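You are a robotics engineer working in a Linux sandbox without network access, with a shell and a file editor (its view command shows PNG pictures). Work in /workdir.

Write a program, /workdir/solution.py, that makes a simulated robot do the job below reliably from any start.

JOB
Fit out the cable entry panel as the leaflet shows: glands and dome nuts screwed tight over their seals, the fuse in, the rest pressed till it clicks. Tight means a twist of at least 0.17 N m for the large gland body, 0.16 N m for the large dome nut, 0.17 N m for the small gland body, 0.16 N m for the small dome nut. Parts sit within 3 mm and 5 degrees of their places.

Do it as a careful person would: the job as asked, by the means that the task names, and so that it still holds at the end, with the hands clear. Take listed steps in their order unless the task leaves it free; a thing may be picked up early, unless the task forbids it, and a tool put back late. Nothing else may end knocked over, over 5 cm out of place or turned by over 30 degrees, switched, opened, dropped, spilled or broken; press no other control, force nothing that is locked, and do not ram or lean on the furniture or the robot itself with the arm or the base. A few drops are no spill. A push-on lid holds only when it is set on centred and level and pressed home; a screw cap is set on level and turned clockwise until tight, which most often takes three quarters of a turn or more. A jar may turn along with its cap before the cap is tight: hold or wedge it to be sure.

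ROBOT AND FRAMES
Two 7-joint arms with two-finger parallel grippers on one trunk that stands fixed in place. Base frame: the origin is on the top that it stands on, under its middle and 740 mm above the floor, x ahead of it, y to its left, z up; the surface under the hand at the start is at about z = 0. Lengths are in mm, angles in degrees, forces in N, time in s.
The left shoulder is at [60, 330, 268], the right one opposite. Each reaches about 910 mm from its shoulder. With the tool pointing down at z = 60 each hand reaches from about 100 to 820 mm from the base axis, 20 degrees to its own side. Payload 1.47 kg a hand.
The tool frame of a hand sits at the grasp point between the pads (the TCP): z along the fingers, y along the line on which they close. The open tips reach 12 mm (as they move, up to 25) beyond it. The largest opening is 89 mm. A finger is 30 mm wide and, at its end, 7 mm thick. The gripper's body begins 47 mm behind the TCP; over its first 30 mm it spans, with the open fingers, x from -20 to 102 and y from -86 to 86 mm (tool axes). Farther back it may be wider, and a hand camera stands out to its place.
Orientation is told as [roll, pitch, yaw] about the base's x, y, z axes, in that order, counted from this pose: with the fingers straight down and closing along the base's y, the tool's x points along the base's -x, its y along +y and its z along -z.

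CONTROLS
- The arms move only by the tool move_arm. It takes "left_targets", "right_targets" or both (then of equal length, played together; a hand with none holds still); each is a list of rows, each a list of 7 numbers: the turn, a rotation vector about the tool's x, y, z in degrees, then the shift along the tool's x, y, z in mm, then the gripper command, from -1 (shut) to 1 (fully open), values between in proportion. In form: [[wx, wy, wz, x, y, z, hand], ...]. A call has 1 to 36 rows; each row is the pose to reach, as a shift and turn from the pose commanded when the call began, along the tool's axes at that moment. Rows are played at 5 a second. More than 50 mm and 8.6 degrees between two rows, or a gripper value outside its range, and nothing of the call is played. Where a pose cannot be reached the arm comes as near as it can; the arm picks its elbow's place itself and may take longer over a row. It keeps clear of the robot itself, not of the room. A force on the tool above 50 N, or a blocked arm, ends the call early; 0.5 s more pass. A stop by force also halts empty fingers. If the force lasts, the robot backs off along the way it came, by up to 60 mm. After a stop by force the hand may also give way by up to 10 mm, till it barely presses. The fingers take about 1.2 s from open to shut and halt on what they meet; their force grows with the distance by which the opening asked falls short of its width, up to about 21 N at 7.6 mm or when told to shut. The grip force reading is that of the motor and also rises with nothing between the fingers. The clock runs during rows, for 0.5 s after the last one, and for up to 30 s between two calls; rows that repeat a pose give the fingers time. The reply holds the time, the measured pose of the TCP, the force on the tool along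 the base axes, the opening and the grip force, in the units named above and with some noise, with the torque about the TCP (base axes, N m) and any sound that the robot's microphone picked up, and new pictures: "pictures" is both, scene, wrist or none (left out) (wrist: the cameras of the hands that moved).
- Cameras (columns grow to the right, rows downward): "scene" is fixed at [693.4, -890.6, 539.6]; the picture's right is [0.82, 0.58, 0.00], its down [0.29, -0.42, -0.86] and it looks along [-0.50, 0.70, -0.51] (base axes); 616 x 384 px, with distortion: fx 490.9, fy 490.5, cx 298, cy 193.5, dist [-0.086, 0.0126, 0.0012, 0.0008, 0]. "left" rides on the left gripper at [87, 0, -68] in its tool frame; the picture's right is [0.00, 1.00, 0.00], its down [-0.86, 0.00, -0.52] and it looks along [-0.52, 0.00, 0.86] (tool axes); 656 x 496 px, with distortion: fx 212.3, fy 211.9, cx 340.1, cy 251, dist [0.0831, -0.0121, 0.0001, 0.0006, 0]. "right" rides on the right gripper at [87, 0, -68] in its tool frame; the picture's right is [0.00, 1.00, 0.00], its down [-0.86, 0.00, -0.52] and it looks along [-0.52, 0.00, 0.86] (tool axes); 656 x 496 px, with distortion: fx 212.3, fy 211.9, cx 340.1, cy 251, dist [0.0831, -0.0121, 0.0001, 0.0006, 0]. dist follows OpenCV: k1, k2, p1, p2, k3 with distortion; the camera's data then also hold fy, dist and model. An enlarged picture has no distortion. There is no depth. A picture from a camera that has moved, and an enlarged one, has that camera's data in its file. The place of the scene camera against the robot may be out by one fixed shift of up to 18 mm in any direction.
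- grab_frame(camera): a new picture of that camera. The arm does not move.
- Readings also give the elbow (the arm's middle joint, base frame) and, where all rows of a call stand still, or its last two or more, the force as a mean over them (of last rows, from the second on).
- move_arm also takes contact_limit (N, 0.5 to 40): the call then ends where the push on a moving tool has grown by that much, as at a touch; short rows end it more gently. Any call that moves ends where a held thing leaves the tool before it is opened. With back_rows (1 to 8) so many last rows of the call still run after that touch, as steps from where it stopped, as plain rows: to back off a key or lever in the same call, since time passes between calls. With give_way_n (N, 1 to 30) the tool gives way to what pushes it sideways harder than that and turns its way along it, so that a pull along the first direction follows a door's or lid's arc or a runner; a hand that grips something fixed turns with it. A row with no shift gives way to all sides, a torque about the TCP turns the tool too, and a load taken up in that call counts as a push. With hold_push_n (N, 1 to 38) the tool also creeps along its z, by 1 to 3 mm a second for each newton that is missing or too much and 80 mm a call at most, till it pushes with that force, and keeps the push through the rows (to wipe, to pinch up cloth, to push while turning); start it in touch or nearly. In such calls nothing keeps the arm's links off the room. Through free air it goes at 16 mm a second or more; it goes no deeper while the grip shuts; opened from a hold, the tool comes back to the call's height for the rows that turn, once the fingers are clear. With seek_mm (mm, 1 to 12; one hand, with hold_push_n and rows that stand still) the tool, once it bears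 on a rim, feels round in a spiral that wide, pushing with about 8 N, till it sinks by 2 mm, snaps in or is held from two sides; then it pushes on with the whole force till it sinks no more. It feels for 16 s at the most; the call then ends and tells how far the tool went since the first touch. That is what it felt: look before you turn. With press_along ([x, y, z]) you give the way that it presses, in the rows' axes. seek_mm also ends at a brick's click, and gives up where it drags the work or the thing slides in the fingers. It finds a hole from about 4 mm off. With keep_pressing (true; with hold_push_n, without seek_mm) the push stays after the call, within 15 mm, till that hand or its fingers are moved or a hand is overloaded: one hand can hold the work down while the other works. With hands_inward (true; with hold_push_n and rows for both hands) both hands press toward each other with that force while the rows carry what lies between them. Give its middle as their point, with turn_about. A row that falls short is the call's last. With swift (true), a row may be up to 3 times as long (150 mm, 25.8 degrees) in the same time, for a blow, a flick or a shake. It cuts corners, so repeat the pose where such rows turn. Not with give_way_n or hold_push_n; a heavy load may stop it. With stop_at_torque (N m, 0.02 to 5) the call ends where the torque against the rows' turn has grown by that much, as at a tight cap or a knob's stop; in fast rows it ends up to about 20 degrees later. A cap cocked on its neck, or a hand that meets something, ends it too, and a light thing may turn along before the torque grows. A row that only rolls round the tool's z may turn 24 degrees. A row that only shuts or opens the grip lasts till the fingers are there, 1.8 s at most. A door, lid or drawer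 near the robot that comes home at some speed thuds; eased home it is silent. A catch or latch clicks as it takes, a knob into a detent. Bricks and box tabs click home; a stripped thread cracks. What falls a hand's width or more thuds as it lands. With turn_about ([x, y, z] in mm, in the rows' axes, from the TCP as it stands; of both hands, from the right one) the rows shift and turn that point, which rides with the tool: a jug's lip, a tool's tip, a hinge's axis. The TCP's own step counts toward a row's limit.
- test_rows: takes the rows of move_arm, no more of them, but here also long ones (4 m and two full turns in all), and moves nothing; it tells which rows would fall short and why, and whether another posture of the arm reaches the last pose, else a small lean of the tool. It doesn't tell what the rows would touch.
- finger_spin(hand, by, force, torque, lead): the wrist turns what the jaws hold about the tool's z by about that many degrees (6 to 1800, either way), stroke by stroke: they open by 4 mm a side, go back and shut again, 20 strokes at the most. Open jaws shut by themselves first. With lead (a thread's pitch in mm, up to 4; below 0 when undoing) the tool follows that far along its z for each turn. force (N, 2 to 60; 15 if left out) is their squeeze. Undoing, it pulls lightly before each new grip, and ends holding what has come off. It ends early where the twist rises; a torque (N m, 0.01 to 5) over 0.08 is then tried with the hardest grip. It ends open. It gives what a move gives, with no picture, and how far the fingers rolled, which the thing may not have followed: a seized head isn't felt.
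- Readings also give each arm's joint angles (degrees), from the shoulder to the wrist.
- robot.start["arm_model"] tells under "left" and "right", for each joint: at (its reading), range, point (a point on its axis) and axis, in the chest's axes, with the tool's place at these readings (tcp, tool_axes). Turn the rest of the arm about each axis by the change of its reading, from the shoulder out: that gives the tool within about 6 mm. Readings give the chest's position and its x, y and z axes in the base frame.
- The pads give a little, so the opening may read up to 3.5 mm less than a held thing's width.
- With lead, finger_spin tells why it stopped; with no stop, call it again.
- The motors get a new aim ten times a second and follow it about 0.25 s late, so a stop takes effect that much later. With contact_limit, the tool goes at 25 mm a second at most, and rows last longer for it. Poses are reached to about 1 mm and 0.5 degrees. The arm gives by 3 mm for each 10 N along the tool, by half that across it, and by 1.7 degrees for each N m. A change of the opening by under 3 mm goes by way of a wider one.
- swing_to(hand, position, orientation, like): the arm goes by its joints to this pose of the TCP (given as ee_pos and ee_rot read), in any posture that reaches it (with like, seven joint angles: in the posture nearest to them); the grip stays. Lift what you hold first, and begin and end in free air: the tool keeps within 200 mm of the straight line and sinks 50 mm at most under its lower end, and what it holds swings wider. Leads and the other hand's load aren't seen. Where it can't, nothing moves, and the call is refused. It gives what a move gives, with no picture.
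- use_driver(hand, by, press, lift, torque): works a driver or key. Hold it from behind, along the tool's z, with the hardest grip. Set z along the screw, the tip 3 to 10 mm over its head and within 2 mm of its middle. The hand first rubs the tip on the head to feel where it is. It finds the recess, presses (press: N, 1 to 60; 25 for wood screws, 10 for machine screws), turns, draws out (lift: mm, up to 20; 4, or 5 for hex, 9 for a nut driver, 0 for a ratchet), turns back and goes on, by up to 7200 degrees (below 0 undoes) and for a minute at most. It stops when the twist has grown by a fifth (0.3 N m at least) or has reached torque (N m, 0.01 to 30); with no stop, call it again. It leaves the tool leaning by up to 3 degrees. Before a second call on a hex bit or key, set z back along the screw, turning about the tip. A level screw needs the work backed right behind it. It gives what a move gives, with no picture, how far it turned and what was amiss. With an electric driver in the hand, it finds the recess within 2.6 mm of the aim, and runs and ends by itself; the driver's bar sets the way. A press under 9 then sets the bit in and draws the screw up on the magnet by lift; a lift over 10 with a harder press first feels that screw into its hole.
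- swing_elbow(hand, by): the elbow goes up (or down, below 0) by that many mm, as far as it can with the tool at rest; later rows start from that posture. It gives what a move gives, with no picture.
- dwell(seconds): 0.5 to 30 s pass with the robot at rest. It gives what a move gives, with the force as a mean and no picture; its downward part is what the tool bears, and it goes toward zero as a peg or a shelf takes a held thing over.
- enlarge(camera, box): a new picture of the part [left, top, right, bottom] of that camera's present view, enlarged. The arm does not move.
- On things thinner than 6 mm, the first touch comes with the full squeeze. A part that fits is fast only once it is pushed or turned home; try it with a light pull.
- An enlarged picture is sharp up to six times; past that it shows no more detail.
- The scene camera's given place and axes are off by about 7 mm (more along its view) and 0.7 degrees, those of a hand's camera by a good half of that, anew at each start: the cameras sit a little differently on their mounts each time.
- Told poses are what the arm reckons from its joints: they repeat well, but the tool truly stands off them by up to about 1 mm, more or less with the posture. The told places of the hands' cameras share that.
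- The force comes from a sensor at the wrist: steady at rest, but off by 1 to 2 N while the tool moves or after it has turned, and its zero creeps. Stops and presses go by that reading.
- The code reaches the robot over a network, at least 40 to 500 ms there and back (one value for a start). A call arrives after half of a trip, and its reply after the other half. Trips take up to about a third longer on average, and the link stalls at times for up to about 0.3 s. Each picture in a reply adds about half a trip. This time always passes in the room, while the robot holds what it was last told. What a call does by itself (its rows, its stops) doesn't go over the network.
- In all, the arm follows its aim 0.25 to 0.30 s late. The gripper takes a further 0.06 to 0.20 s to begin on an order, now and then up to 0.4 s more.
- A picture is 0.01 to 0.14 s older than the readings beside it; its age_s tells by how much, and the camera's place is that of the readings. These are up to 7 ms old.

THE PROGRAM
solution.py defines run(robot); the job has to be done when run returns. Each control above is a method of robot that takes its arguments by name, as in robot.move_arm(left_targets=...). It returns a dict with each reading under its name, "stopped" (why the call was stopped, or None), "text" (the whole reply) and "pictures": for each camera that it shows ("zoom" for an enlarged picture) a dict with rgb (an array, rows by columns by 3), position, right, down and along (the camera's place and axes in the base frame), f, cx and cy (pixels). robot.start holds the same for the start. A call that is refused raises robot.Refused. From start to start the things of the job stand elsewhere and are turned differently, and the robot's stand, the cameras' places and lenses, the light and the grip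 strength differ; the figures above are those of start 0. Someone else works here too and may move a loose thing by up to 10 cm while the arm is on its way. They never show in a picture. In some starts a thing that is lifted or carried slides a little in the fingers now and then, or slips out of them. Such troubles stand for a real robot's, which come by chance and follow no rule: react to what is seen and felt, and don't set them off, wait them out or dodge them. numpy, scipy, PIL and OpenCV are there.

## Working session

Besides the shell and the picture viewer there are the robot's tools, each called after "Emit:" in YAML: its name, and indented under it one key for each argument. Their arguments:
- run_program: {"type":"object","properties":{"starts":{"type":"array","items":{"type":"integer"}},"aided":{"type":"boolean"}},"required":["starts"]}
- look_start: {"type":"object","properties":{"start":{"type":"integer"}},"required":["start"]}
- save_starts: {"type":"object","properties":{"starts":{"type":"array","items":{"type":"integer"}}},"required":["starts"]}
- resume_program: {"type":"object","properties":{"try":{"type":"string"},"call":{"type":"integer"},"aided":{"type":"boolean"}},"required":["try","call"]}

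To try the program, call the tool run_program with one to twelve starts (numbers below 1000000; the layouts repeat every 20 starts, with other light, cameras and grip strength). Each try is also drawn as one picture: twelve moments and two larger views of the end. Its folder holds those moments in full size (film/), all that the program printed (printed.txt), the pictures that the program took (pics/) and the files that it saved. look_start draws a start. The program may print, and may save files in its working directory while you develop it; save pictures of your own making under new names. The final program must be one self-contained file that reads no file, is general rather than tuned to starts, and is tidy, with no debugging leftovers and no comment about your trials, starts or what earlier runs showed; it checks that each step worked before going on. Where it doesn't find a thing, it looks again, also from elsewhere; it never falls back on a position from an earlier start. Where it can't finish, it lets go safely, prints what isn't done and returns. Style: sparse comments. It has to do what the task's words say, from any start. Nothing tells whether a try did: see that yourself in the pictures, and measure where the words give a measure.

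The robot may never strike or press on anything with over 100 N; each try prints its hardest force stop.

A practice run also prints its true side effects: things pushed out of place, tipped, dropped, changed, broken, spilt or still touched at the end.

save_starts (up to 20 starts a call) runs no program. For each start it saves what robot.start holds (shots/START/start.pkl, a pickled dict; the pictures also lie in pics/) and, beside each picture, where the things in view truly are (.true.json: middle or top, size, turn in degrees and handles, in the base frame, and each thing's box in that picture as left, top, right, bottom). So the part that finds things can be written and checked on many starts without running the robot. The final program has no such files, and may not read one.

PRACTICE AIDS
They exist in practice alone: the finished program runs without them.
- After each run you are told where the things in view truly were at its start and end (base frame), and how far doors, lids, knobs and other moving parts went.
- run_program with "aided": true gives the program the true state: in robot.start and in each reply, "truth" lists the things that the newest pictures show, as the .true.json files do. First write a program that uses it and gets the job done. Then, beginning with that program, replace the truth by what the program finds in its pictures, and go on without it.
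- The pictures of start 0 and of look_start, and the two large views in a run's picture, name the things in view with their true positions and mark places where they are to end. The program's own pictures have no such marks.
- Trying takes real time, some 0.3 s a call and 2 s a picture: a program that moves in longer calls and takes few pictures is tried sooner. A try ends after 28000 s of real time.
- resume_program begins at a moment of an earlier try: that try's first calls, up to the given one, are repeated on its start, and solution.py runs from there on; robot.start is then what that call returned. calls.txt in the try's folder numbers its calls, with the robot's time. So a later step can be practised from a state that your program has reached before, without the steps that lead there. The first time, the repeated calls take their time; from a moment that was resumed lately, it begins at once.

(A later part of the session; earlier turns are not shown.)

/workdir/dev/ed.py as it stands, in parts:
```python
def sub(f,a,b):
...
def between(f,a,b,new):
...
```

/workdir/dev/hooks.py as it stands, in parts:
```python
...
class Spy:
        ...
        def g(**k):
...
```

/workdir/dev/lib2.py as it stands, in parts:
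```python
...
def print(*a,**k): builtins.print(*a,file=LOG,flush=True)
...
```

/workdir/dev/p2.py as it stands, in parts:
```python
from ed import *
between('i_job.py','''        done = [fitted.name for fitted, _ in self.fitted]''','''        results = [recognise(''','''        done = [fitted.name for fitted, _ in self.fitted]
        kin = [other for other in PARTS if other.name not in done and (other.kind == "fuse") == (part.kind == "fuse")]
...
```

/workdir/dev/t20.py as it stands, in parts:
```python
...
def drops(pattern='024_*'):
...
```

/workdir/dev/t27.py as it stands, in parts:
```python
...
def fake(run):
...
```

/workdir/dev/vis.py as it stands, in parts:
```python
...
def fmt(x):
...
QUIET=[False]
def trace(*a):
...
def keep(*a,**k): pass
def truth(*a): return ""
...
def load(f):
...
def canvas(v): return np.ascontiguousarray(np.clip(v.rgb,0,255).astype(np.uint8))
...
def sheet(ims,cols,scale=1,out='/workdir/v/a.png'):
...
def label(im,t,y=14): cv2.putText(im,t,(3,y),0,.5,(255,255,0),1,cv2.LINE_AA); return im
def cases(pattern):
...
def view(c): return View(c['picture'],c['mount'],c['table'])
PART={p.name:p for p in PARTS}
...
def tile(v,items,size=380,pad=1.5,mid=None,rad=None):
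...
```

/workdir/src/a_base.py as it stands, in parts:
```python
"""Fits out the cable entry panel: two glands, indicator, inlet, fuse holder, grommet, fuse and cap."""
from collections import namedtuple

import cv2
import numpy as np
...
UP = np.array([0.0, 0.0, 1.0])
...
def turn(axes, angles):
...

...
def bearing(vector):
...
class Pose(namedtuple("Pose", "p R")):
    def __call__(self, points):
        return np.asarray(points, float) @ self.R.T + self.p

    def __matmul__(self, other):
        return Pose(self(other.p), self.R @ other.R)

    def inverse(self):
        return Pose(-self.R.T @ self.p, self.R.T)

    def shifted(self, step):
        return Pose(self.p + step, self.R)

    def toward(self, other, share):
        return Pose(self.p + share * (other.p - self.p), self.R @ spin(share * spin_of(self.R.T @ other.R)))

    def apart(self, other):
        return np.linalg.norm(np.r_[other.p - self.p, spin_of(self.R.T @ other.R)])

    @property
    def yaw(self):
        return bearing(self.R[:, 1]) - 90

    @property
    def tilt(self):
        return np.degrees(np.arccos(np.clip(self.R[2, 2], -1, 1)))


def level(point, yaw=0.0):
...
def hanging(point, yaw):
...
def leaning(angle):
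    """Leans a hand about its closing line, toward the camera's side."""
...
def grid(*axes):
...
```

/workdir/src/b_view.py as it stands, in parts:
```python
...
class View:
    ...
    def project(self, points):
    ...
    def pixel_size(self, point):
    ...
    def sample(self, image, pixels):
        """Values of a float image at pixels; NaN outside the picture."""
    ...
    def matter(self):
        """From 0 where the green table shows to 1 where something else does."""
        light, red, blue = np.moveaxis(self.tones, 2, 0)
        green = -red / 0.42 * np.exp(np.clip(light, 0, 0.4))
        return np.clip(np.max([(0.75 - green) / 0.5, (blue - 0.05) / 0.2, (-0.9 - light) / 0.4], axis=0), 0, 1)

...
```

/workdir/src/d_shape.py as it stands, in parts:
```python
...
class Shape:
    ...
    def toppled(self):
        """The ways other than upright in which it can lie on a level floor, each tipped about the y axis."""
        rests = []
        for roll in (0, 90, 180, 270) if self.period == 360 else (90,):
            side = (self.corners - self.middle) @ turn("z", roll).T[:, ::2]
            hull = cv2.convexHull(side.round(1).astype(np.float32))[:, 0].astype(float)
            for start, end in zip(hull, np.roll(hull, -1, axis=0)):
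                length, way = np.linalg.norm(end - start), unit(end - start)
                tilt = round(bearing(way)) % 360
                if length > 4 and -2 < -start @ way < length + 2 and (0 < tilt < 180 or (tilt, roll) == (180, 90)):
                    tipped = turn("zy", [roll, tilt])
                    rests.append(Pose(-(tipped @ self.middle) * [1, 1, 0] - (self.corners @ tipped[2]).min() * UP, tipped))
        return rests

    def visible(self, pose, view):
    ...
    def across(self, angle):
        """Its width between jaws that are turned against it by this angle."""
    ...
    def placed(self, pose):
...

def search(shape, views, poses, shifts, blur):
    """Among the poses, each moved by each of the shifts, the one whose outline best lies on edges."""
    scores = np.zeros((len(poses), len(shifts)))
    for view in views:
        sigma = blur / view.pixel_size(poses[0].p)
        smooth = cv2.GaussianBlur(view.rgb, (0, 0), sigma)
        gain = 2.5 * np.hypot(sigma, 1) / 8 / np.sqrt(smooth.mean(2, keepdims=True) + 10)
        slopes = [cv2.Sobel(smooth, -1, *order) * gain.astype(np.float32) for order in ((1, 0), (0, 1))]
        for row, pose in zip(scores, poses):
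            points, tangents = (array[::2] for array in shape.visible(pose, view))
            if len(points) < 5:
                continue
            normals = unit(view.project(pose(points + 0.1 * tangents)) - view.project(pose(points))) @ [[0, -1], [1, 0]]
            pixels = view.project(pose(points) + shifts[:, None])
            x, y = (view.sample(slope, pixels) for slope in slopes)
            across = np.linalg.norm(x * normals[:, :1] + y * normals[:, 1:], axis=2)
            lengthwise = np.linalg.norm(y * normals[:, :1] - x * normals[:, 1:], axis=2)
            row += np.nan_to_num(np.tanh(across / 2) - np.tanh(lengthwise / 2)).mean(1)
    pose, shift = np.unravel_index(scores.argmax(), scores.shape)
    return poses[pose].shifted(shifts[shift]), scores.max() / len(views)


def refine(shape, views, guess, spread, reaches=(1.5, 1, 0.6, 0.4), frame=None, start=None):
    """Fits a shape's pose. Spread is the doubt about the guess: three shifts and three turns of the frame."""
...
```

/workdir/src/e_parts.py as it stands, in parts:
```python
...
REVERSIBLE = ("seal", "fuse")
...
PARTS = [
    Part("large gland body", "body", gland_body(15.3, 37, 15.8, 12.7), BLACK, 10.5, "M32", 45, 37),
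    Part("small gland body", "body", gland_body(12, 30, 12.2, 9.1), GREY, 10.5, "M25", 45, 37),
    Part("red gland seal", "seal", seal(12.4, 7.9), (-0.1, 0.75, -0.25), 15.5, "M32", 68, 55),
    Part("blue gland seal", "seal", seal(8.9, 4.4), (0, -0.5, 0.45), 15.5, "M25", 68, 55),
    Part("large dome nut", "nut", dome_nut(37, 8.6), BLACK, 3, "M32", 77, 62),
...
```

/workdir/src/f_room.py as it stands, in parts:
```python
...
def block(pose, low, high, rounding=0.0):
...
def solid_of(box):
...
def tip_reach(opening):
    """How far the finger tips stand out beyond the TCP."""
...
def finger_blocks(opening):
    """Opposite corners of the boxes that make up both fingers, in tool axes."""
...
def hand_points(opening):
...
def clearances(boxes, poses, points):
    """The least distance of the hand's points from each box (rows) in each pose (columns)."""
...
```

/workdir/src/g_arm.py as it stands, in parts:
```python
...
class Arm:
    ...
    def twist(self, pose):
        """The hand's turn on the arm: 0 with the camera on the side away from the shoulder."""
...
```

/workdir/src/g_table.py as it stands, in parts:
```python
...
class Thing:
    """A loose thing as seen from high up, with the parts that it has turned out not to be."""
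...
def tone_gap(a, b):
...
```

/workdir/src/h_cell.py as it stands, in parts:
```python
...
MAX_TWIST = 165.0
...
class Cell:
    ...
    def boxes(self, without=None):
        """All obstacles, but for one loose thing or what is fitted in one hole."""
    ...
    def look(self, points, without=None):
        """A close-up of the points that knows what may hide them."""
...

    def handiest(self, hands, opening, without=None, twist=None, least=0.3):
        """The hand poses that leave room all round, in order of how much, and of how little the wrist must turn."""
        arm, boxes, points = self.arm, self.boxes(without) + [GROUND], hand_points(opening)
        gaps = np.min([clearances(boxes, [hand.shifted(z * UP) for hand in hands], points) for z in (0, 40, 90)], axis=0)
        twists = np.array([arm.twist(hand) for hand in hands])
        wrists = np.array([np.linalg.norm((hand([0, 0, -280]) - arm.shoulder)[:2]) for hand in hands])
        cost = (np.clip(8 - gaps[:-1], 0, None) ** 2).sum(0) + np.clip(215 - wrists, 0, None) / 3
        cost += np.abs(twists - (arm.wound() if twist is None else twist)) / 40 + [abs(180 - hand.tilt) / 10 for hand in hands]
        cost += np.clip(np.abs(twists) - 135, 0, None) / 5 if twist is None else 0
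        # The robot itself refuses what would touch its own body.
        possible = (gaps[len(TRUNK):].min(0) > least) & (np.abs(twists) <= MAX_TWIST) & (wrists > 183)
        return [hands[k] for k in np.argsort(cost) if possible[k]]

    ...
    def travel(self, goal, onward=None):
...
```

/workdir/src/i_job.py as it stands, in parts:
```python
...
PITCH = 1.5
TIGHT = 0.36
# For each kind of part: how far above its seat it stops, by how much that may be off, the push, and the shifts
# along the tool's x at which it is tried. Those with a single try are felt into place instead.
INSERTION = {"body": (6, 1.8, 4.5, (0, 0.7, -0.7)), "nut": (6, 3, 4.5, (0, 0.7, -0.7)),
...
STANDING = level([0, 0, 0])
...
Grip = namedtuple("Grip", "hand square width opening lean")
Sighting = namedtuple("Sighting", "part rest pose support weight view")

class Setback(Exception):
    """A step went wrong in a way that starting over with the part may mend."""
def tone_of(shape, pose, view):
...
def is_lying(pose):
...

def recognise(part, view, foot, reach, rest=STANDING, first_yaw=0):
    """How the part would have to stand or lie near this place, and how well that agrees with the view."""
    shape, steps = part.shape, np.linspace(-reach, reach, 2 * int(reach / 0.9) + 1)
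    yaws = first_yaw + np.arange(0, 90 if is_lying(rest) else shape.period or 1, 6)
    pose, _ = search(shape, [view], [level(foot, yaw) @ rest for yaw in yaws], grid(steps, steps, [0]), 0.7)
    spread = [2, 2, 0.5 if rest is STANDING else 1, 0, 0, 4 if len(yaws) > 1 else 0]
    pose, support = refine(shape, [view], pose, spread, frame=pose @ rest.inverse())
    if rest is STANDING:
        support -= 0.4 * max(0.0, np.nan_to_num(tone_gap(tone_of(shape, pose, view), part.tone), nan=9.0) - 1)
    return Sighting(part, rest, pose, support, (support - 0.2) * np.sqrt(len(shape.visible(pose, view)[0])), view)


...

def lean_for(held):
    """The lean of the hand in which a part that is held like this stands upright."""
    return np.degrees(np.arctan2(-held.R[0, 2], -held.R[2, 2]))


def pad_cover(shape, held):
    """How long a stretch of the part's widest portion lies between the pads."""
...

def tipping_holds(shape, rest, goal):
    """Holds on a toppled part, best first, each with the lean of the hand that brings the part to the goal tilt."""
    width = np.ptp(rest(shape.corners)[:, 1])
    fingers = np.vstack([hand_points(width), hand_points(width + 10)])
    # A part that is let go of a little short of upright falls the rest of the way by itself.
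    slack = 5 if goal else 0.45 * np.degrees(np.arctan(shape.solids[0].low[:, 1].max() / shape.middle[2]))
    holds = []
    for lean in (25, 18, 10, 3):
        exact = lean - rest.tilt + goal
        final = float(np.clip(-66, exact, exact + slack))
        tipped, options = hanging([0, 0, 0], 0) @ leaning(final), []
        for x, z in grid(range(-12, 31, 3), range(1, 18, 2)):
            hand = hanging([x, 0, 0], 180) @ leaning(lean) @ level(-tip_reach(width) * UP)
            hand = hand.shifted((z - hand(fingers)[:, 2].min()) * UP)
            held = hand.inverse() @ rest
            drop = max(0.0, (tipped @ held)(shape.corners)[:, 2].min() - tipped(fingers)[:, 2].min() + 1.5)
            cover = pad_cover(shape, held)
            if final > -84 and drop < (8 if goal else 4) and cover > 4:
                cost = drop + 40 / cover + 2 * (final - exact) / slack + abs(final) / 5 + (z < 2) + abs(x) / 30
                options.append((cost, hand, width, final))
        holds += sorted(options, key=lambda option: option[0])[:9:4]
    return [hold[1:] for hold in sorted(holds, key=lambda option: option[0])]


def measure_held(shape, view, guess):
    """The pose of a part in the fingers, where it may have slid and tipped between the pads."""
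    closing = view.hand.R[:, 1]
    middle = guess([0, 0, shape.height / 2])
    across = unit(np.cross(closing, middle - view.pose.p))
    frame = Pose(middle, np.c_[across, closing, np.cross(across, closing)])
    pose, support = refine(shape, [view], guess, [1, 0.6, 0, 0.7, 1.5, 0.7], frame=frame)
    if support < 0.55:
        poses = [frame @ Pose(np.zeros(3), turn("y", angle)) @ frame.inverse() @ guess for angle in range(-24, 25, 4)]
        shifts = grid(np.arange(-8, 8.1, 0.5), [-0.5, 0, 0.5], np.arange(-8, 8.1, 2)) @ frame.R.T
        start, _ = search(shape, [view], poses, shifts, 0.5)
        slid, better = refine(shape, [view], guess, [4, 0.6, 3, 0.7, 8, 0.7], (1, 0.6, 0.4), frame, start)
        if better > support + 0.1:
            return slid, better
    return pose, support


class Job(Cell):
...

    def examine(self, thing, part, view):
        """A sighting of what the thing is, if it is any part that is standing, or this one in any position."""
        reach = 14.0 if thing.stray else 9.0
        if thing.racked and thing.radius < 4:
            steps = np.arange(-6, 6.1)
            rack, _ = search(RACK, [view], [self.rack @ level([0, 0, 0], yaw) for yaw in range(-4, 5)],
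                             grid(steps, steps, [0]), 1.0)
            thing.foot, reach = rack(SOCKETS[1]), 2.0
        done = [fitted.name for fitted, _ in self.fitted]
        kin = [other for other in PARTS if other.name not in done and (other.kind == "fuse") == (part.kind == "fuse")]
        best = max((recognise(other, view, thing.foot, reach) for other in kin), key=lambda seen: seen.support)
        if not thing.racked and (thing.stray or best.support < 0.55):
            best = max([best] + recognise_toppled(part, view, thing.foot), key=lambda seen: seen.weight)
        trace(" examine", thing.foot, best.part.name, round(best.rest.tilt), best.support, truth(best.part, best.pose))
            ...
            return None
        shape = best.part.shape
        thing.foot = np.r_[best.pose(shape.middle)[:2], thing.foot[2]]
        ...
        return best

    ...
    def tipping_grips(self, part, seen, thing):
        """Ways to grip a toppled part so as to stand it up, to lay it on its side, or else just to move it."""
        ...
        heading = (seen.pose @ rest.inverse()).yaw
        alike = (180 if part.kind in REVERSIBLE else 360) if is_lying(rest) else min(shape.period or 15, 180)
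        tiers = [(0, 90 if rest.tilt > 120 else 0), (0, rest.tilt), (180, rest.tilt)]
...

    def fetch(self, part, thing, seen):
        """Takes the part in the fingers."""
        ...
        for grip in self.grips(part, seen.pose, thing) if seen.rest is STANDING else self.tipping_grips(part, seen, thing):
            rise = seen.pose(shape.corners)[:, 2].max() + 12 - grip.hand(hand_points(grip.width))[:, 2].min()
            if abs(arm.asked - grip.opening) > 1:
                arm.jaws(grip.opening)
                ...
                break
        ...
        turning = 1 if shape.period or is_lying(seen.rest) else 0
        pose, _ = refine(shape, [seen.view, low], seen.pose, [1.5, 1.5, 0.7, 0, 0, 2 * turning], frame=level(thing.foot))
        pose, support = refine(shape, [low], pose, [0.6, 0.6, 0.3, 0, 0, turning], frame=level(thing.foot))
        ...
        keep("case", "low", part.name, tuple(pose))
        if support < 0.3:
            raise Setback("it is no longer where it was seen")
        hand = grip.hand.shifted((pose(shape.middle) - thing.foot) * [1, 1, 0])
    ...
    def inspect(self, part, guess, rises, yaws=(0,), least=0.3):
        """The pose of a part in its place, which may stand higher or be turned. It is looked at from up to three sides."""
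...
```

View /workdir/v/a.png

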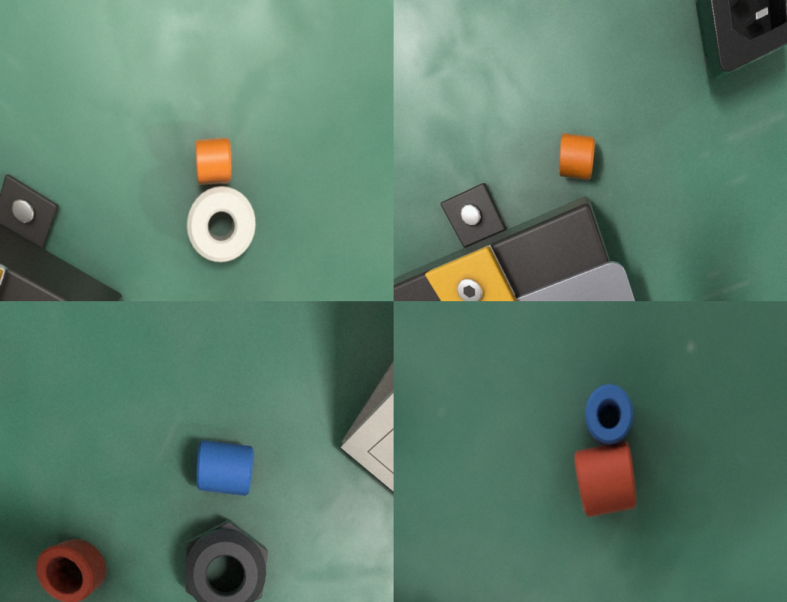

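```bash
cd /workdir; cp -r src src_bak6
cd dev; python3 - <<'E'
from ed import *
import inspect; print(inspect.getsource(sub)); print(inspect.getsource(between))
E
cat t22.py | head -50; cat t20.py | head -30
```

```text
def sub(f,a,b):
    f='/workdir/src/'+f if '/' not in f else f
    s=open(f).read(); assert s.count(a)==1,(f,s.count(a),a); open(f,'w').write(s.replace(a,b))

def between(f,a,b,new):
    f='/workdir/src/'+f if '/' not in f else f
    s=open(f).read(); assert s.count(a)==1,(f,s.count(a),a); i=s.index(a); j=s.index(b,i+1) if b else len(s); open(f,'w').write(s[:i]+new+s[j:])

from t20 import *
UPRIGHT=level([0,0,0])
def rec(part,view,foot,reach,rest,yaws):
    shape, steps = part.shape, np.linspace(-reach, reach, 2 * int(reach / 0.9) + 1)
    poses=[level(foot,yaw)@rest for yaw in yaws]
    pose,sc=search(shape,[view],poses,grid(steps,steps,[0]),0.7)
    pose,support=refine(shape,[view],pose,[2,2,1,0,0,4 if len(yaws)>1 else 0],frame=pose@rest.inverse())
    n=len(shape.visible(pose,view)[0])
    return pose,support,(support-0.2)*np.sqrt(n)
def hyps(p):
    sh=p.shape
    for rest in [UPRIGHT]+sh.toppled():
        if 20<rest.tilt<160:
            for q in range(0,360,90): yield rest,range(q,q+90,6)
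        elif rest.tilt<20 or p.kind not in('seal','fuse'): yield rest,range(0,sh.period or 1,6)
if __name__=='__main__':
  rng=np.random.default_rng(0); ims=[]
  for d in drops():
    for c in d['near']:
        t=c['truth'][c['name']]; v=c['view']; m=np.array(t['centre']); p=PART[c['name']]
        if t['tilt']<5 and m[2]<40 and p.kind not in('body','cap'): continue
        foot=np.r_[m[:2]+rng.uniform(-4,4,2),45. if m[2]>44 else 0]
        t0=time.time()
        R=sorted([rec(p,v,foot,9,*h) for h in hyps(p)],key=lambda r:-r[2]); P=R[0][0]
        print(d['run'][-3:],c['name'][:12].ljust(12),t['tilt'],'|',' '.join(f"{x[0].tilt:.0f}@{bearing(x[0].R[:,2]):.0f}:{x[1]:.2f}/{x[2]:.1f}" for x in R[:4]),'| e',fmt((P([0,0,p.shape.height/2])-m).round(1)),f'{time.time()-t0:.1f}s')
        ims.append(label(tile(v,[(p.shape,P)],200),f"{t['tilt']} {P.tilt:.0f}"))
  sheet(ims,8)
from vis import *
def drops(pattern='024_*'):
    for f in sorted(glob.glob(f'/workdir/runs/{pattern}/drops.pkl')):
        d=pickle.load(open(f,'rb')); d['run']=f.split('/')[-2]
        for k in('first','later','near'):
            for c in d[k]:
                v=View(c['picture'],d['mount'],d['table']); v.hand=Pose(*c['hand']); v.fingers=[block(v.hand,*q) for q in finger_blocks(c['opening'])]; c['view']=v
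        for k in('panel','leaflet','rack'): d[k]=Pose(*d[k])
        yield d
if __name__=='__main__':
    ims=[]
    for d in drops():
        for c in d['near']:
            t=c['truth'][c['name']]; v=c['view']; m=np.array(t['centre'])
            if t['tilt']<5 and m[2]<40: continue
            p=v.project(m); s=30/v.pixel_size(m); A=np.array([[1,0,s-p[0]],[0,1,s-p[1]]])*110/s
            im=cv2.warpAffine(canvas(v),A,(220,220),flags=cv2.INTER_CUBIC)
            ims.append(label(im,f"{c['name'][:14]} {t['tilt']}"))
    sheet(ims,7)
```

```bash
cd /workdir/dev; cat > t29.py <<'E'
from t20 import *
ims=[]
for d in drops():
    for c in d['later'][:4]:
        v=c['view']; light,red,blue=np.moveaxis(v.tones,2,0); green=-red/0.42
        ims.append(np.hstack([canvas(v),np.dstack([np.clip((green-1.2)/1,0,1)*255]*3).astype(np.uint8)]))
    print(d['run'],d['table'])
sheet(ims[::2],2,0.6)
for c in cases('025_*'):
    if c['tag']=='high' and c['name']=='green indicator':
        v=view(c); p=v.project(np.array(c['truth']['centre'])+[0,0,15]); print(c['run'],c['truth']['tilt'],fmt(v.sample(v.tones,p[None])))
E
python3 t29.py
```

```text
024_start140 [ 64.68584  105.088135  89.62602 ]
024_start147 [ 74.48059 107.6318   85.56415]
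024_start150 [ 89.384605 137.0809   120.47455 ]
025_start161 0 [[nan,nan,nan]]
025_start161 0 [[nan,nan,nan]]
025_start161 0 [[-0.39,-1.34,-0.64]]
025_start161 81 [[nan,nan,nan]]
025_start161 81 [[nan,nan,nan]]
025_start161 81 [[-0.02,-0.03,-0.01]]
025_start161 0 [[-0.23,-1.37,-0.64]]
025_start165 0 [[nan,nan,nan]]
025_start165 0 [[-0.27,-1.31,-0.63]]
025_start165 81 [[nan,nan,nan]]
025_start165 81 [[nan,nan,nan]]
025_start165 81 [[0.88,-0.05,-0.0]]
025_start165 0 [[-0.21,-1.32,-0.62]]
```

View /workdir/v/a.png

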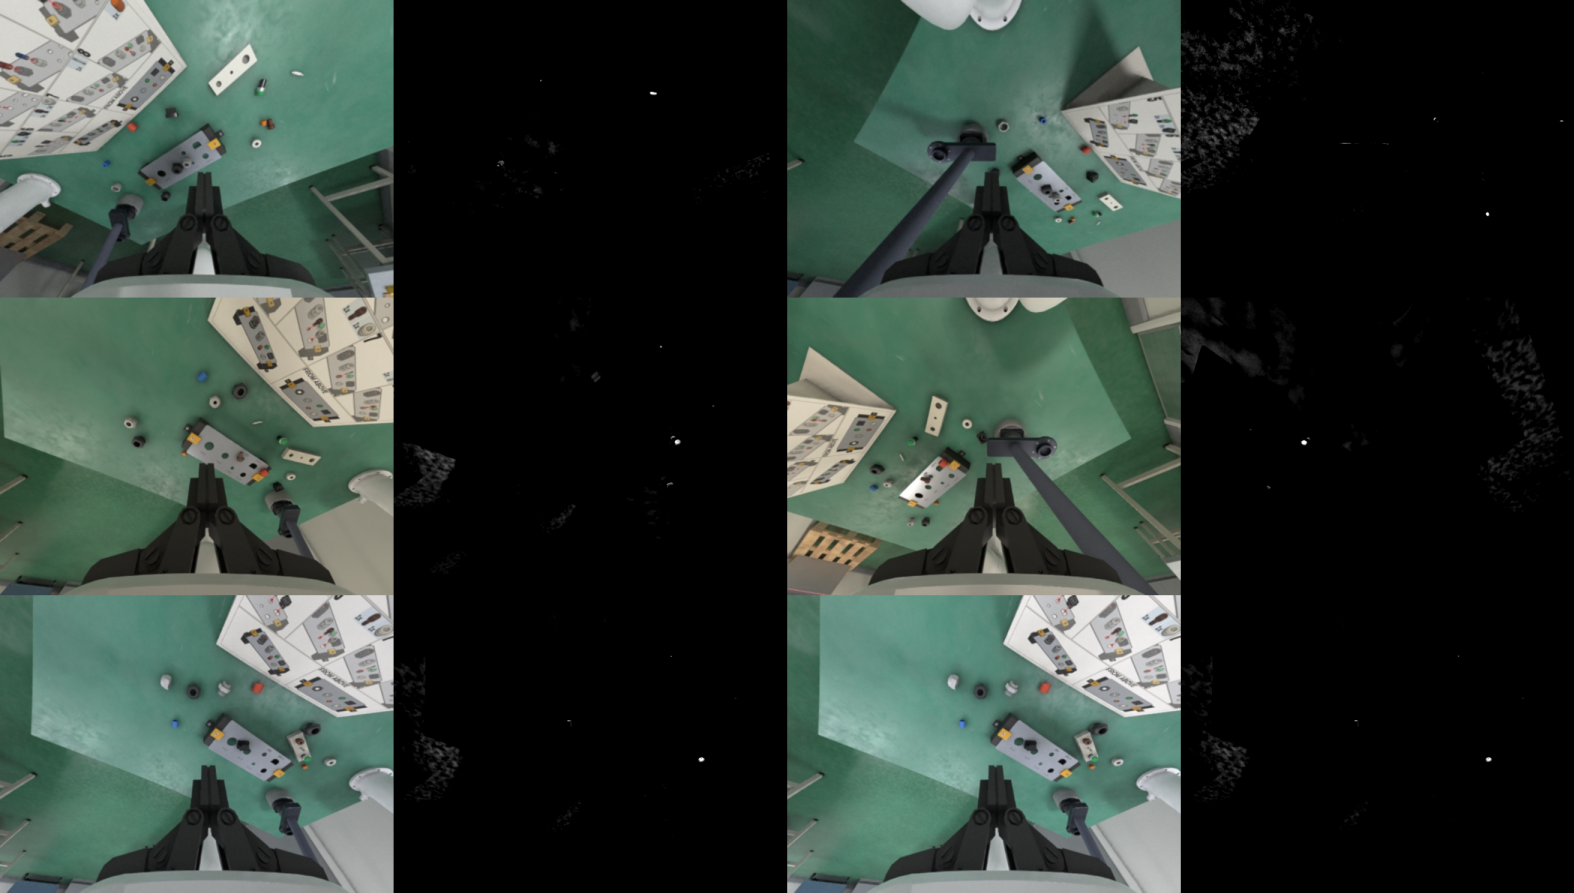

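```bash
cd /workdir/dev; python3 - <<'E'
from ed import *
sub('b_view.py','''        return np.clip(np.max([(0.75 - green) / 0.5, (blue - 0.05) / 0.2, (-0.9 - light) / 0.4], axis=0), 0, 1)''',
'''        signs = (0.75 - green) / 0.5, (-red - 0.65) / 0.2, (blue - 0.05) / 0.2, (-0.9 - light) / 0.4
        return np.clip(np.max(signs, axis=0), 0, 1)''')
sub('b_view.py','''    @property
    def tones(self):''','''    @cached_property
    def tones(self):''')
sub('b_view.py','''    @property
    def matter(self):''','''    @cached_property
    def matter(self):''')
sub('a_base.py','from collections import namedtuple\n','from collections import namedtuple\nfrom functools import cached_property\n')
sub('d_shape.py','''def search(shape''','''def standing_out(shape, pose, view):
    """1 if there is matter all along the inside of the shape's silhouette and bare table all along the outside."""
    mask = np.zeros(view.size[::-1], np.uint8)
    for solid in shape.placed(pose):
        pixels = np.nan_to_num(view.project(np.vstack([solid.low, solid.high])))
        cv2.fillConvexPoly(mask, cv2.convexHull(np.clip(pixels, -3000, 3000).astype(np.int32)), 1)
    inward, outward = (cv2.distanceTransform(side, cv2.DIST_L2, 5) * view.pixel_size(pose.p) for side in (mask, 1 - mask))
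    inner, outer = (view.matter[(depth > 0.5) & (depth < 2.5)] for depth in (inward, outward))
    return inner.sum() / max(inner.size, 1) - outer.sum() / max(outer.size, 1)


def search(shape''')
between('i_job.py','def recognise(part, view','def lean_for','''def recognise(part, views, foot, reach, rest=STANDING, first_yaw=0):
    """How the part would have to stand or lie near this place, and how well that agrees with the views."""
    shape, steps = part.shape, np.linspace(-reach, reach, 2 * int(reach / 0.9) + 1)
    yaws = first_yaw + np.arange(0, 90 if is_lying(rest) else shape.period or 1, 6)
    pose, _ = search(shape, views[:1], [level(foot, yaw) @ rest for yaw in yaws], grid(steps, steps, [0]), 0.7)
    spread = [2, 2, 0.5 if rest is STANDING else 1, 0, 0, 4 if len(yaws) > 1 else 0]
    pose, support = refine(shape, views, pose, spread, frame=pose @ rest.inverse())
    if rest is STANDING:
        support -= 0.4 * max(0.0, np.nan_to_num(tone_gap(tone_of(shape, pose, views[0]), part.tone), nan=9.0) - 1)
    if len(views) > 1 and foot[2] == 0:
        support += 0.6 * min(0.0, np.mean([standing_out(shape, pose, view) for view in views]) - 0.85)
    return Sighting(part, rest, pose, support, (support - 0.2) * np.sqrt(len(shape.visible(pose, views[0])[0])), views)


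def recognise_fallen(part, views, foot):
    """Sightings of the part in each way in which it may have come to rest."""
    rests = [STANDING] + [rest for rest in part.shape.toppled() if is_lying(rest) or part.kind not in REVERSIBLE]
    return [recognise(part, views, foot, 14, rest, yaw) for rest in rests for yaw in range(0, 360 if is_lying(rest) else 1, 90)]


''')
E
cat > t30.py <<'E'
from t27 import *
QUIET[0]=True
C=cases('025_*'); ims=[]
for a,b in zip(C,C[1:]):
    if a['tag']=='high' and b['tag']=='low' and a['run']==b['run'] and b['truth'] and (b['truth']['tilt']>5):
        part=PART[a['name']]; views=[view(a),view(b)]; t=b['truth']; m=np.array(t['centre'])
        views[1].screens=[solid_of(block(b['hand'],*q)) for q in finger_blocks(b['opening'])]
        t0=time.time(); foot=np.array(a['extra'],float)
        R=sorted(recognise_fallen(part,views,foot),key=lambda s:-s.weight); P=R[0].pose
        print(a['run'][-3:],a['name'][:12].ljust(12),t['tilt'],int(foot[2]),'|',' '.join(f"{x.pose.tilt:.0f}@{bearing(x.pose.R[:,2]):.0f}:{x.support:.2f}/{x.weight:.1f}" for x in R[:3]),'| e',fmt((P([0,0,part.shape.height/2])-m).round(1)),[round(standing_out(part.shape,P,v),2) for v in views],f'{time.time()-t0:.1f}s')
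        ims+=[label(tile(v,[(part.shape,P)],160),f"{t['tilt']} {P.tilt:.0f}") for v in views]
sheet(ims,10)
E
python3 t30.py | sed 's/np.float32//g'
```

```text
160 blue gland s 90 0 | 90@61:0.77/5.3 90@-118:0.75/5.1 90@151:-0.00/-1.9 | e [0.7,-0.6,-0.0] [(0.97), (0.86)] 0.6s
161 fuse         90 0 | 90@143:0.03/-2.4 90@-37:0.02/-2.5 90@51:-0.05/-3.5 | e [-275.5,-98.3,0.0] [(0.59), (-0.01)] 0.9s
161 fuse         90 0 | 90@-39:0.21/0.2 90@141:0.21/0.1 90@51:0.00/-2.8 | e [-275.4,-100.0,-0.3] [(0.56), (0.09)] 0.9s
161 fuse         90 0 | 90@49:-0.06/-3.7 90@-131:-0.06/-3.8 0@0:-0.30/-3.8 | e [-267.0,-103.7,0.0] [(0.38), (0.19)] 0.9s
161 fuse         90 0 | 90@-125:-0.00/-3.0 90@55:-0.01/-3.0 90@137:-0.13/-4.5 | e [-267.2,-106.1,0.5] [(0.39), (0.23)] 0.9s
161 fuse         90 0 | 90@143:0.05/-2.1 90@-37:0.04/-2.2 90@54:0.01/-2.6 | e [-285.1,-111.8,-0.1] [(0.59), (0.03)] 0.9s
161 fuse holder  80 0 | 80@-69:0.69/6.1 90@-69:0.44/2.3 180@-0:0.01/-1.7 | e [-0.3,-0.5,0.5] [(0.97), (0.64)] 1.4s
161 green indica 81 0 | 81@0:0.50/3.6 81@-4:0.29/1.0 90@1:0.26/0.6 | e [-0.5,-0.1,0.3] [(0.64), (0.64)] 1.6s
161 large dome n 7 45 | 0@0:0.37/2.9 180@23:0.22/0.3 90@115:0.22/0.3 | e [0.4,0.0,0.3] [(0.33), (-0.1)] 1.4s
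161 large gland  180 0 | 180@55:0.48/3.9 0@0:0.24/0.6 103@54:-0.03/-4.1 | e [0.3,-0.6,-0.3] [(0.92), (0.42)] 4.4s
161 large gland  90 0 | 90@-101:0.51/4.4 90@79:0.21/0.2 90@-89:0.09/-1.5 | e [-0.3,-0.6,0.1] [(0.58), (0.6)] 4.4s
163 mains inlet  75 0 | 76@25:0.50/4.3 76@25:0.38/2.6 90@26:0.24/0.5 | e [0.2,0.6,0.0] [(0.68), (0.45)] 8.2s
163 small dome n 180 0 | 180@5:0.43/2.4 134@125:0.01/-2.8 134@-55:-0.00/-3.1 | e [-0.6,0.2,-0.6] [(0.9), (0.48)] 2.4s
163 small dome n 180 0 | 180@5:0.45/2.6 134@-57:0.01/-2.8 134@125:-0.01/-3.1 | e [-0.7,0.4,-0.3] [(0.88), (0.46)] 2.4s
163 small dome n 180 0 | 180@50:0.45/2.7 134@-70:-0.00/-3.0 134@47:-0.08/-4.2 | e [-0.5,-0.2,-0.6] [(0.83), (0.56)] 2.4s
163 small dome n 90 0 | 90@103:0.49/4.0 90@-79:0.10/-1.4 180@12:-0.11/-3.3 | e [0.3,0.6,-0.0] [(0.86), (0.98)] 2.4s
163 small dome n 180 0 | 180@38:0.50/3.1 134@37:-0.02/-3.4 134@-19:-0.03/-3.5 | e [0.7,-0.2,-1.0] [(0.81), (0.82)] 2.3s
163 small dome n 90 0 | 90@12:0.42/3.0 90@-168:0.12/-1.1 134@12:0.02/-2.7 | e [1.0,0.0,0.1] [(0.8), (0.53)] 2.3s
163 small gland  104 0 | 103@6:0.60/6.3 103@-1:0.22/0.3 90@-173:0.20/-0.1 | e [-0.1,0.6,0.9] [(0.79), (0.82)] 3.5s
163 small gland  104 0 | 103@-154:0.69/7.5 90@26:0.31/1.4 69@-154:0.22/0.4 | e [0.4,-0.7,0.6] [(0.9), (0.93)] 3.5s
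165 fuse         90 0 | 90@-132:0.42/3.1 90@48:0.41/2.9 0@0:0.20/-0.0 | e [-1.5,-0.0,0.1] [(0.92), (0.58)] 1.0s
165 fuse holder  80 0 | 80@-38:0.71/6.3 90@-38:0.57/4.0 180@-0:0.06/-1.5 | e [-0.7,-1.1,0.2] [(0.93), (0.99)] 1.5s
165 fuse holder  80 0 | 80@49:0.72/6.4 90@49:0.47/2.6 90@-131:0.17/-0.3 | e [0.9,-1.6,0.4] [(0.98), (0.96)] 1.5s
165 green indica 81 0 | 81@54:0.35/1.7 90@55:0.21/0.1 90@146:-0.00/-2.5 | e [-0.3,-0.6,0.7] [(0.57), (0.58)] 1.5s
165 large dome n 180 0 | 180@18:0.59/5.0 90@96:-0.03/-3.3 90@-161:-0.12/-4.6 | e [-0.1,-1.8,-0.1] [(0.96), (0.52)] 1.5s
165 large dome n 90 0 | 90@46:0.45/3.7 90@-132:0.09/-1.5 180@7:-0.19/-5.1 | e [0.3,-1.6,0.3] [(0.68), (0.63)] 1.5s
165 large gland  90 0 | 90@-103:0.51/4.4 90@77:0.25/0.7 103@76:0.20/0.1 | e [0.8,0.2,-0.5] [(0.6), (0.54)] 4.4s
165 large gland  168 0 | 180@37:0.22/0.3 103@23:0.19/-0.2 68@96:0.18/-0.4 | e [0.7,1.1,-3.4] [(0.59), (0.51)] 4.1s
```

View /workdir/v/a.png

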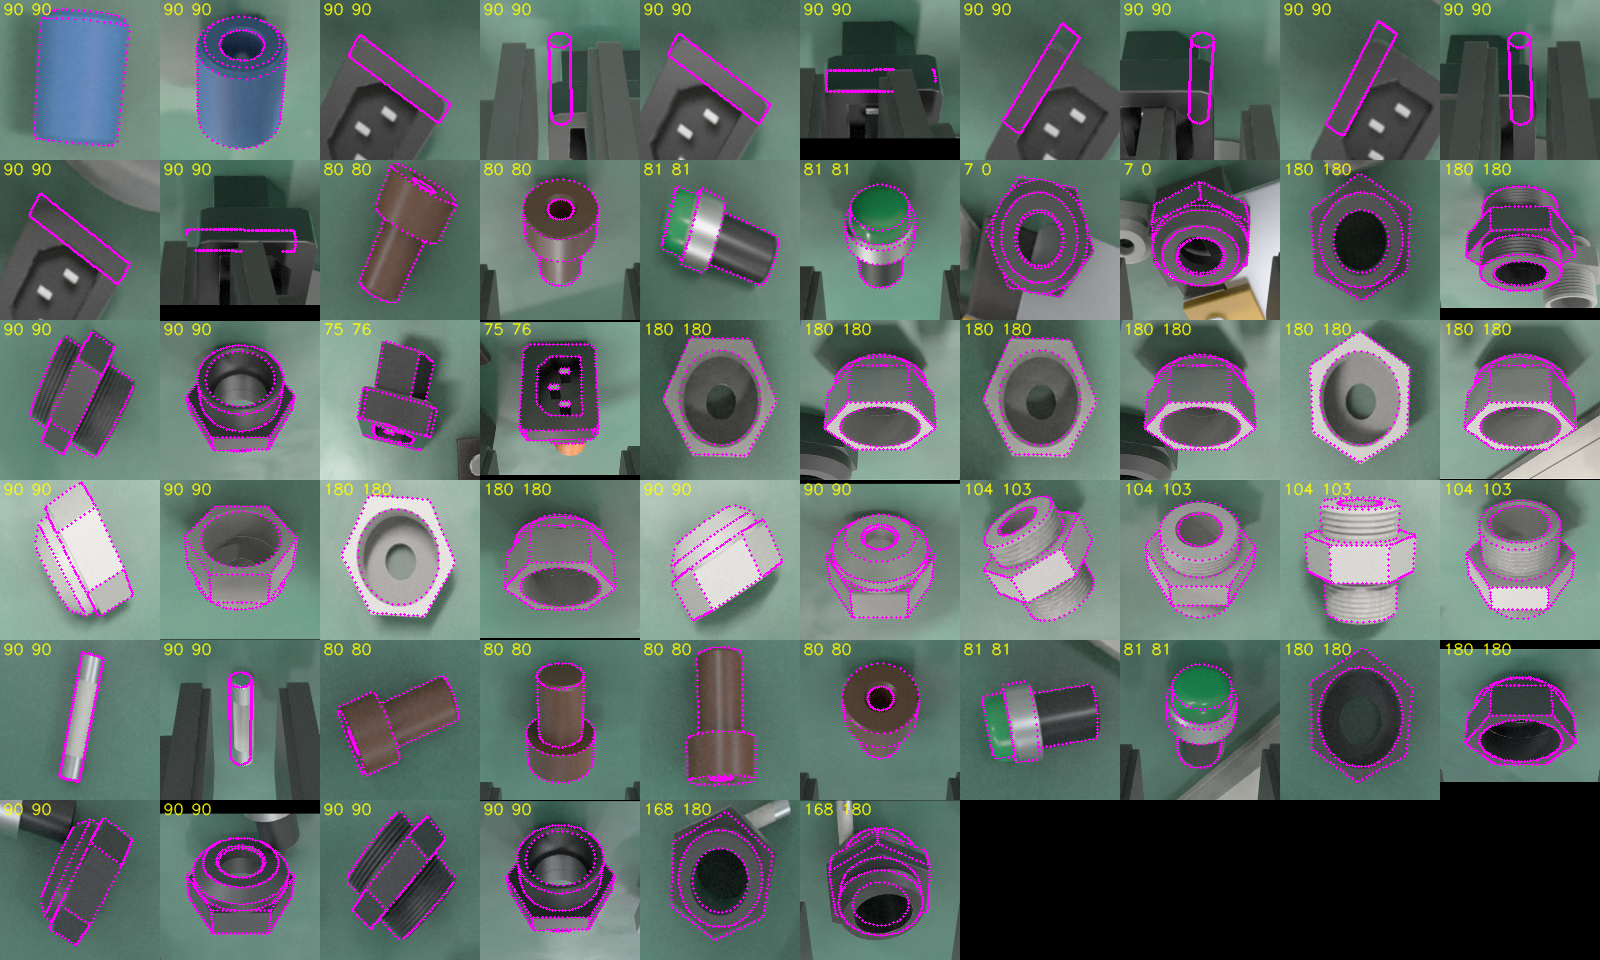

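```bash
cd /workdir/dev; python3 - <<'E'
from ed import *
sub('i_job.py','for view in views]) - 0.85)','for view in views]) - 0.7)')
sub('i_job.py','"part rest pose support weight view")','"part rest pose support weight views")')
between('i_job.py','def tipping_holds(','def measure_held','''def tipping_holds(shape, rest, goal):
    """Holds on a toppled part, each with its cost and the lean of the hand that brings the part to the goal tilt."""
    width = np.ptp(rest(shape.corners)[:, 1])
    fingers = np.vstack([hand_points(width), hand_points(width + 10)])
    # A part that is let go of a little short of upright falls the rest of the way by itself.
    slack = 5 if goal else 0.45 * np.degrees(np.arctan(shape.solids[0].low[:, 1].max() / shape.middle[2]))
    holds = []
    for lean in (25, 18, 10, 3, -15):
        exact = lean - rest.tilt + goal
        final = float(np.clip(-66, exact, exact + slack))
        tipped, options = hanging([0, 0, 0], 0) @ leaning(final), {}
        for x, z in grid(range(-12, 31, 3), range(1, 18, 2)) if final > MAX_LEAN else ():
            hand = hanging([x, 0, 0], 180) @ leaning(lean) @ level(-tip_reach(width) * UP)
            hand = hand.shifted((z - hand(fingers)[:, 2].min()) * UP)
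            held = hand.inverse() @ rest
            drop = max(0.0, (tipped @ held)(shape.corners)[:, 2].min() - tipped(fingers)[:, 2].min() + 1.5)
            cover = pad_cover(shape, held)
            if drop < (8 if goal else 4) and cover > 4:
                cost = drop + 40 / cover + 2 * (final - exact) / slack + abs(final) / 5 + (z < 2) + abs(x) / 30
                options.setdefault(x // 9, []).append((cost, hand, final))
        holds += [min(group, key=lambda option: option[0]) for group in options.values()]
    return width, holds


''')
sub('i_job.py','TIGHT = 0.36\n','TIGHT = 0.36\nMAX_LEAN = -78\n')
between('i_job.py','    def examine(self','        if thing.racked and thing.radius < 4:','''    def examine(self, thing, part, view):
        """A sighting of what the thing is, if it is any part that is standing, or this one in any position."""
        reach = 14.0 if thing.stray else 9.0
''')
between('i_job.py','        best = max((recognise(other, view','        shape = best.part.shape','''        best = max((recognise(other, [view], thing.foot, reach) for other in kin), key=lambda seen: seen.support)
        keep("case", "high", part.name, thing.foot)
        if not thing.racked and (thing.stray or best.support < 0.45):
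            views = [view, self.look_aslant(thing)]
            sightings = [recognise(best.part, views, thing.foot, reach)] + recognise_fallen(part, views, thing.foot)
            best = max(sightings, key=lambda seen: seen.weight)
            keep("case", "aslant", part.name, thing.foot)
        trace(" examine", thing.foot, best.part.name, round(best.rest.tilt), best.support, truth(best.part, best.pose))
        if best.support < 0.36:
            return None
''')
sub('i_job.py','''    def examine(self, thing, part, view):''','''    def look_aslant(self, thing):
        """A second view of the thing from further back."""
        arm = self.arm
        for turned in (0, 45, -45, 90, -90):
            goal = hanging(np.r_[thing.foot[:2], arm.aim.p[2]], arm.aim.yaw + turned) @ level([15, 0, 0])
            clear = clearances(self.boxes(), [goal], hand_points(arm.opening)).min() > 12
            if clear and abs(arm.twist(goal)) < MAX_TWIST and self.travel(goal):
                break
        return self.look(thing.foot + grid([-42, 42], [-42, 42], [0, 32]))

    def examine(self, thing, part, view):''')
between('i_job.py','        alike = (180 if part.kind','    def fetch(','''        alike = (180 if part.kind in REVERSIBLE else 360) if is_lying(rest) else min(shape.period or 30, 180)
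        tiers = [(0, 90 if rest.tilt > 120 else 0)] + [(about, rest.tilt) for about in (0, 180, 90, 270)]
        for margin, (about, goal) in [(margin, tier) for margin in (10, 5)[self.snagged:] for tier in tiers]:
            width, holds = tipping_holds(shape, level([0, 0, 0], about) @ rest, goal)
            holds = [(cost, level(thing.foot, heading - about + yaw) @ hold, lean)
                     for cost, hold, lean in holds for yaw in range(0, 360, alike)]
            costs, hands, leans = zip(*holds) if holds else ((), (), ())
            for k in self.ranking(hands, width + margin, thing, costs=5 * np.array(costs))[:8:2] if holds else ():
                yield Grip(hands[k], hands[k].yaw, width, width + margin, leans[k])

''')
sub('i_job.py','''            rise = seen.pose(shape.corners)[:, 2].max() + 12 - grip.hand(hand_points(grip.width))[:, 2].min()
''','''            top = max(seen.pose(shape.corners)[:, 2].max(), thing.foot[2] + 28)
            rise = top + 12 - grip.hand(hand_points(grip.width))[:, 2].min()
''')
sub('i_job.py','[seen.view, low]','seen.views + [low]')
sub('i_job.py','''        if support < 0.3:
            raise Setback("it is no longer''','''        if support < 0.25:
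            raise Setback("it is no longer''')
between('h_cell.py','    def handiest(self','        arm, boxes, points','''    def handiest(self, hands, *limits, **options):
        return [hands[k] for k in self.ranking(hands, *limits, **options)]

    def ranking(self, hands, opening, without=None, twist=None, least=0.3, costs=0):
        """Which hand poses leave room all round, in order of how much, and of how little the wrist must turn."""
''')
sub('h_cell.py','return [hands[k] for k in np.argsort(cost) if possible[k]]','return [k for k in np.argsort(cost + costs) if possible[k]]')
E
cat > t31.py <<'E'
from t27 import *
QUIET[0]=True
for part in PARTS:
    for rest in part.shape.toppled():
        t0=time.time(); out=[]
        for about,goal in [(0,90 if rest.tilt>120 else 0),(0,rest.tilt),(90,rest.tilt)]:
            w,H=tipping_holds(part.shape,level([0,0,0],about)@rest,goal); H.sort(key=lambda h:h[0])
            out.append(f"w{w:.0f} n{len(H)} "+(f"L{lean_for(H[0][1].inverse()):.0f}>{H[0][2]:.0f} c{H[0][0]:.0f}" if H else ''))
        print(part.name[:12].ljust(12),round(rest.tilt),' | '.join(out),f'{time.time()-t0:.1f}s')
for run,name,t in [('025_start160','fuse cap',104),('025_start163','fuse cap',109),('025_start163','blue gland seal',636),('025_start161','red gland seal',982)]:
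    c=min([c for c in cases(run) if c['tag']=='high'],key=lambda c:abs(c['t']-t)); v=view(c)
    j=fake(run); part=PART[name]; th=Thing(np.array(c['extra']),8,None,0,True); j.things=[th]; j.look_aslant=lambda t:v
    seen=j.examine(th,part,v)
    S=pickle.load(open(f'/workdir/runs/{run}/setup.pkl','rb'))
    j.things+=[Thing(np.r_[x['centre'][:2],0],PART[n].shape.across(0)/2,None,0) for n,x in S['truth'].items() if n in PART and n!=name]
    G=list(j.tipping_grips(part,seen,th)); print(run,name,len(G),[(round(g.width),round(g.opening),round(g.lean)) for g in G[:4]])
E
python3 t31.py
```

```text
large gland  103 w43 n9 L25>-66 c18 | w43 n20 L3>3 c5 | w36 n16 L3>3 c9 0.3s
large gland  180 w43 n9 L25>-65 c17 | w43 n21 L3>3 c5 | w37 n26 L3>3 c2 0.3s
large gland  68 w43 n15 L25>-43 c13 | w43 n20 L3>3 c5 | w39 n20 L3>3 c9 0.3s
large gland  90 w43 n12 L25>-65 c17 | w43 n20 L3>3 c5 | w30 n29 L3>3 c2 0.4s
small gland  103 w35 n9 L25>-66 c19 | w35 n20 L3>3 c5 | w35 n0  0.3s
small gland  180 w35 n9 L25>-65 c17 | w35 n21 L3>3 c5 | w30 n25 L3>3 c3 0.3s
small gland  69 w35 n14 L25>-44 c13 | w35 n20 L3>3 c5 | w37 n0  0.3s
small gland  90 w35 n12 L25>-65 c17 | w35 n20 L3>3 c5 | w30 n26 L3>3 c2 0.4s
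red gland se 180 w25 n9 L25>-65 c17 | w25 n21 L3>3 c3 | w25 n21 L3>3 c3 0.3s
red gland se 90 w25 n11 L18>-66 c16 | w25 n23 L3>3 c3 | w22 n26 L3>3 c2 0.4s
blue gland s 180 w18 n6 L25>-65 c18 | w18 n21 L3>3 c3 | w18 n21 L3>3 c3 0.3s
blue gland s 90 w18 n9 L10>-66 c17 | w18 n22 L3>3 c3 | w22 n25 L3>3 c2 0.3s
large dome n 180 w43 n10 L25>-65 c17 | w43 n20 L3>3 c4 | w37 n26 L3>3 c2 0.3s
large dome n 90 w43 n12 L10>-66 c17 | w43 n20 L3>3 c4 | w21 n30 L3>3 c2 0.5s
small dome n 134 w35 n20 L25>-19 c7 | w35 n20 L3>3 c4 | w33 n22 L3>3 c3 0.3s
small dome n 180 w35 n9 L25>-65 c17 | w35 n20 L3>3 c4 | w30 n25 L3>3 c2 0.3s
small dome n 90 w35 n9 L10>-66 c17 | w35 n20 L3>3 c4 | w21 n30 L3>3 c2 0.4s
green indica 180 w22 n8 L25>-65 c23 | w22 n19 L3>3 c6 | w22 n19 L3>3 c6 0.3s
green indica 81 w22 n13 L25>-56 c16 | w22 n19 L3>3 c6 | w37 n19 L3>3 c9 0.3s
green indica 90 w22 n13 L25>-65 c18 | w22 n18 L3>3 c6 | w35 n25 L3>3 c2 0.3s
mains inlet  76 w28 n22 L25>-51 c11 | w28 n27 L3>3 c2 | w34 n23 L3>3 c4 0.4s
mains inlet  90 w28 n16 L25>-65 c14 | w28 n25 L3>3 c2 | w27 n26 L3>3 c2 0.4s
mains inlet  180 w36 n11 L25>-65 c17 | w36 n24 L3>3 c2 | w28 n27 L3>3 c2 0.4s
mains inlet  75 w36 n22 L25>-50 c11 | w36 n27 L3>3 c2 | w32 n21 L3>3 c3 0.4s
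mains inlet  90 w36 n16 L25>-65 c15 | w36 n25 L3>3 c2 | w27 n27 L3>3 c2 0.4s
mains inlet  76 w28 n22 L25>-51 c11 | w28 n27 L3>3 c2 | w34 n21 L3>3 c4 0.4s
mains inlet  90 w28 n16 L25>-65 c14 | w28 n25 L3>3 c2 | w27 n26 L3>3 c2 0.4s
mains inlet  75 w36 n22 L25>-50 c11 | w36 n27 L3>3 c2 | w32 n26 L3>3 c2 0.4s
mains inlet  90 w36 n16 L25>-65 c15 | w36 n25 L3>3 c2 | w27 n27 L3>3 c2 0.4s
fuse holder  180 w20 n2 L10>-75 c26 | w20 n13 L3>3 c7 | w20 n13 L3>3 c7 0.3s
fuse holder  80 w20 n15 L25>-55 c15 | w20 n19 L3>3 c4 | w33 n14 L10>10 c12 0.3s
fuse holder  90 w20 n11 L25>-65 c17 | w20 n19 L3>3 c4 | w31 n24 L3>3 c3 0.3s
white gromme 180 w30 n4 L10>-75 c26 | w30 n13 L3>3 c8 | w30 n13 L3>3 c8 0.3s
white gromme 58 w30 n12 L25>-33 c12 | w30 n20 L3>3 c6 | w27 n0  0.3s
white gromme 90 w30 n8 L25>-65 c18 | w30 n20 L3>3 c6 | w17 n26 L3>3 c2 0.3s
fuse         180 w6 n6 L10>-75 c20 | w6 n21 L3>3 c2 | w6 n21 L3>3 c2 0.3s
fuse         90 w6 n4 L10>-75 c23 | w6 n14 L3>3 c4 | w32 n14 L3>3 c7 0.3s
fuse cap     180 w16 n5 L10>-75 c23 | w16 n19 L3>3 c5 | w16 n19 L3>3 c5 0.3s
fuse cap     90 w16 n6 L10>-66 c19 | w16 n20 L3>3 c4 | w14 n24 L3>3 c3 0.3s
025_start160 fuse cap 8 [(14, 24, 3), (14, 24, -15), (14, 24, 10), (14, 24, 18)]
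025_start163 fuse cap 16 [(14, 24, 3), (14, 24, 3), (14, 24, -15), (14, 24, -15)]
025_start163 blue gland seal 16 [(22, 32, 3), (22, 32, -15), (22, 32, 10), (22, 32, 18)]
025_start161 red gland seal 16 [(22, 32, 3), (22, 32, 3), (22, 32, 10), (22, 32, -15)]
```

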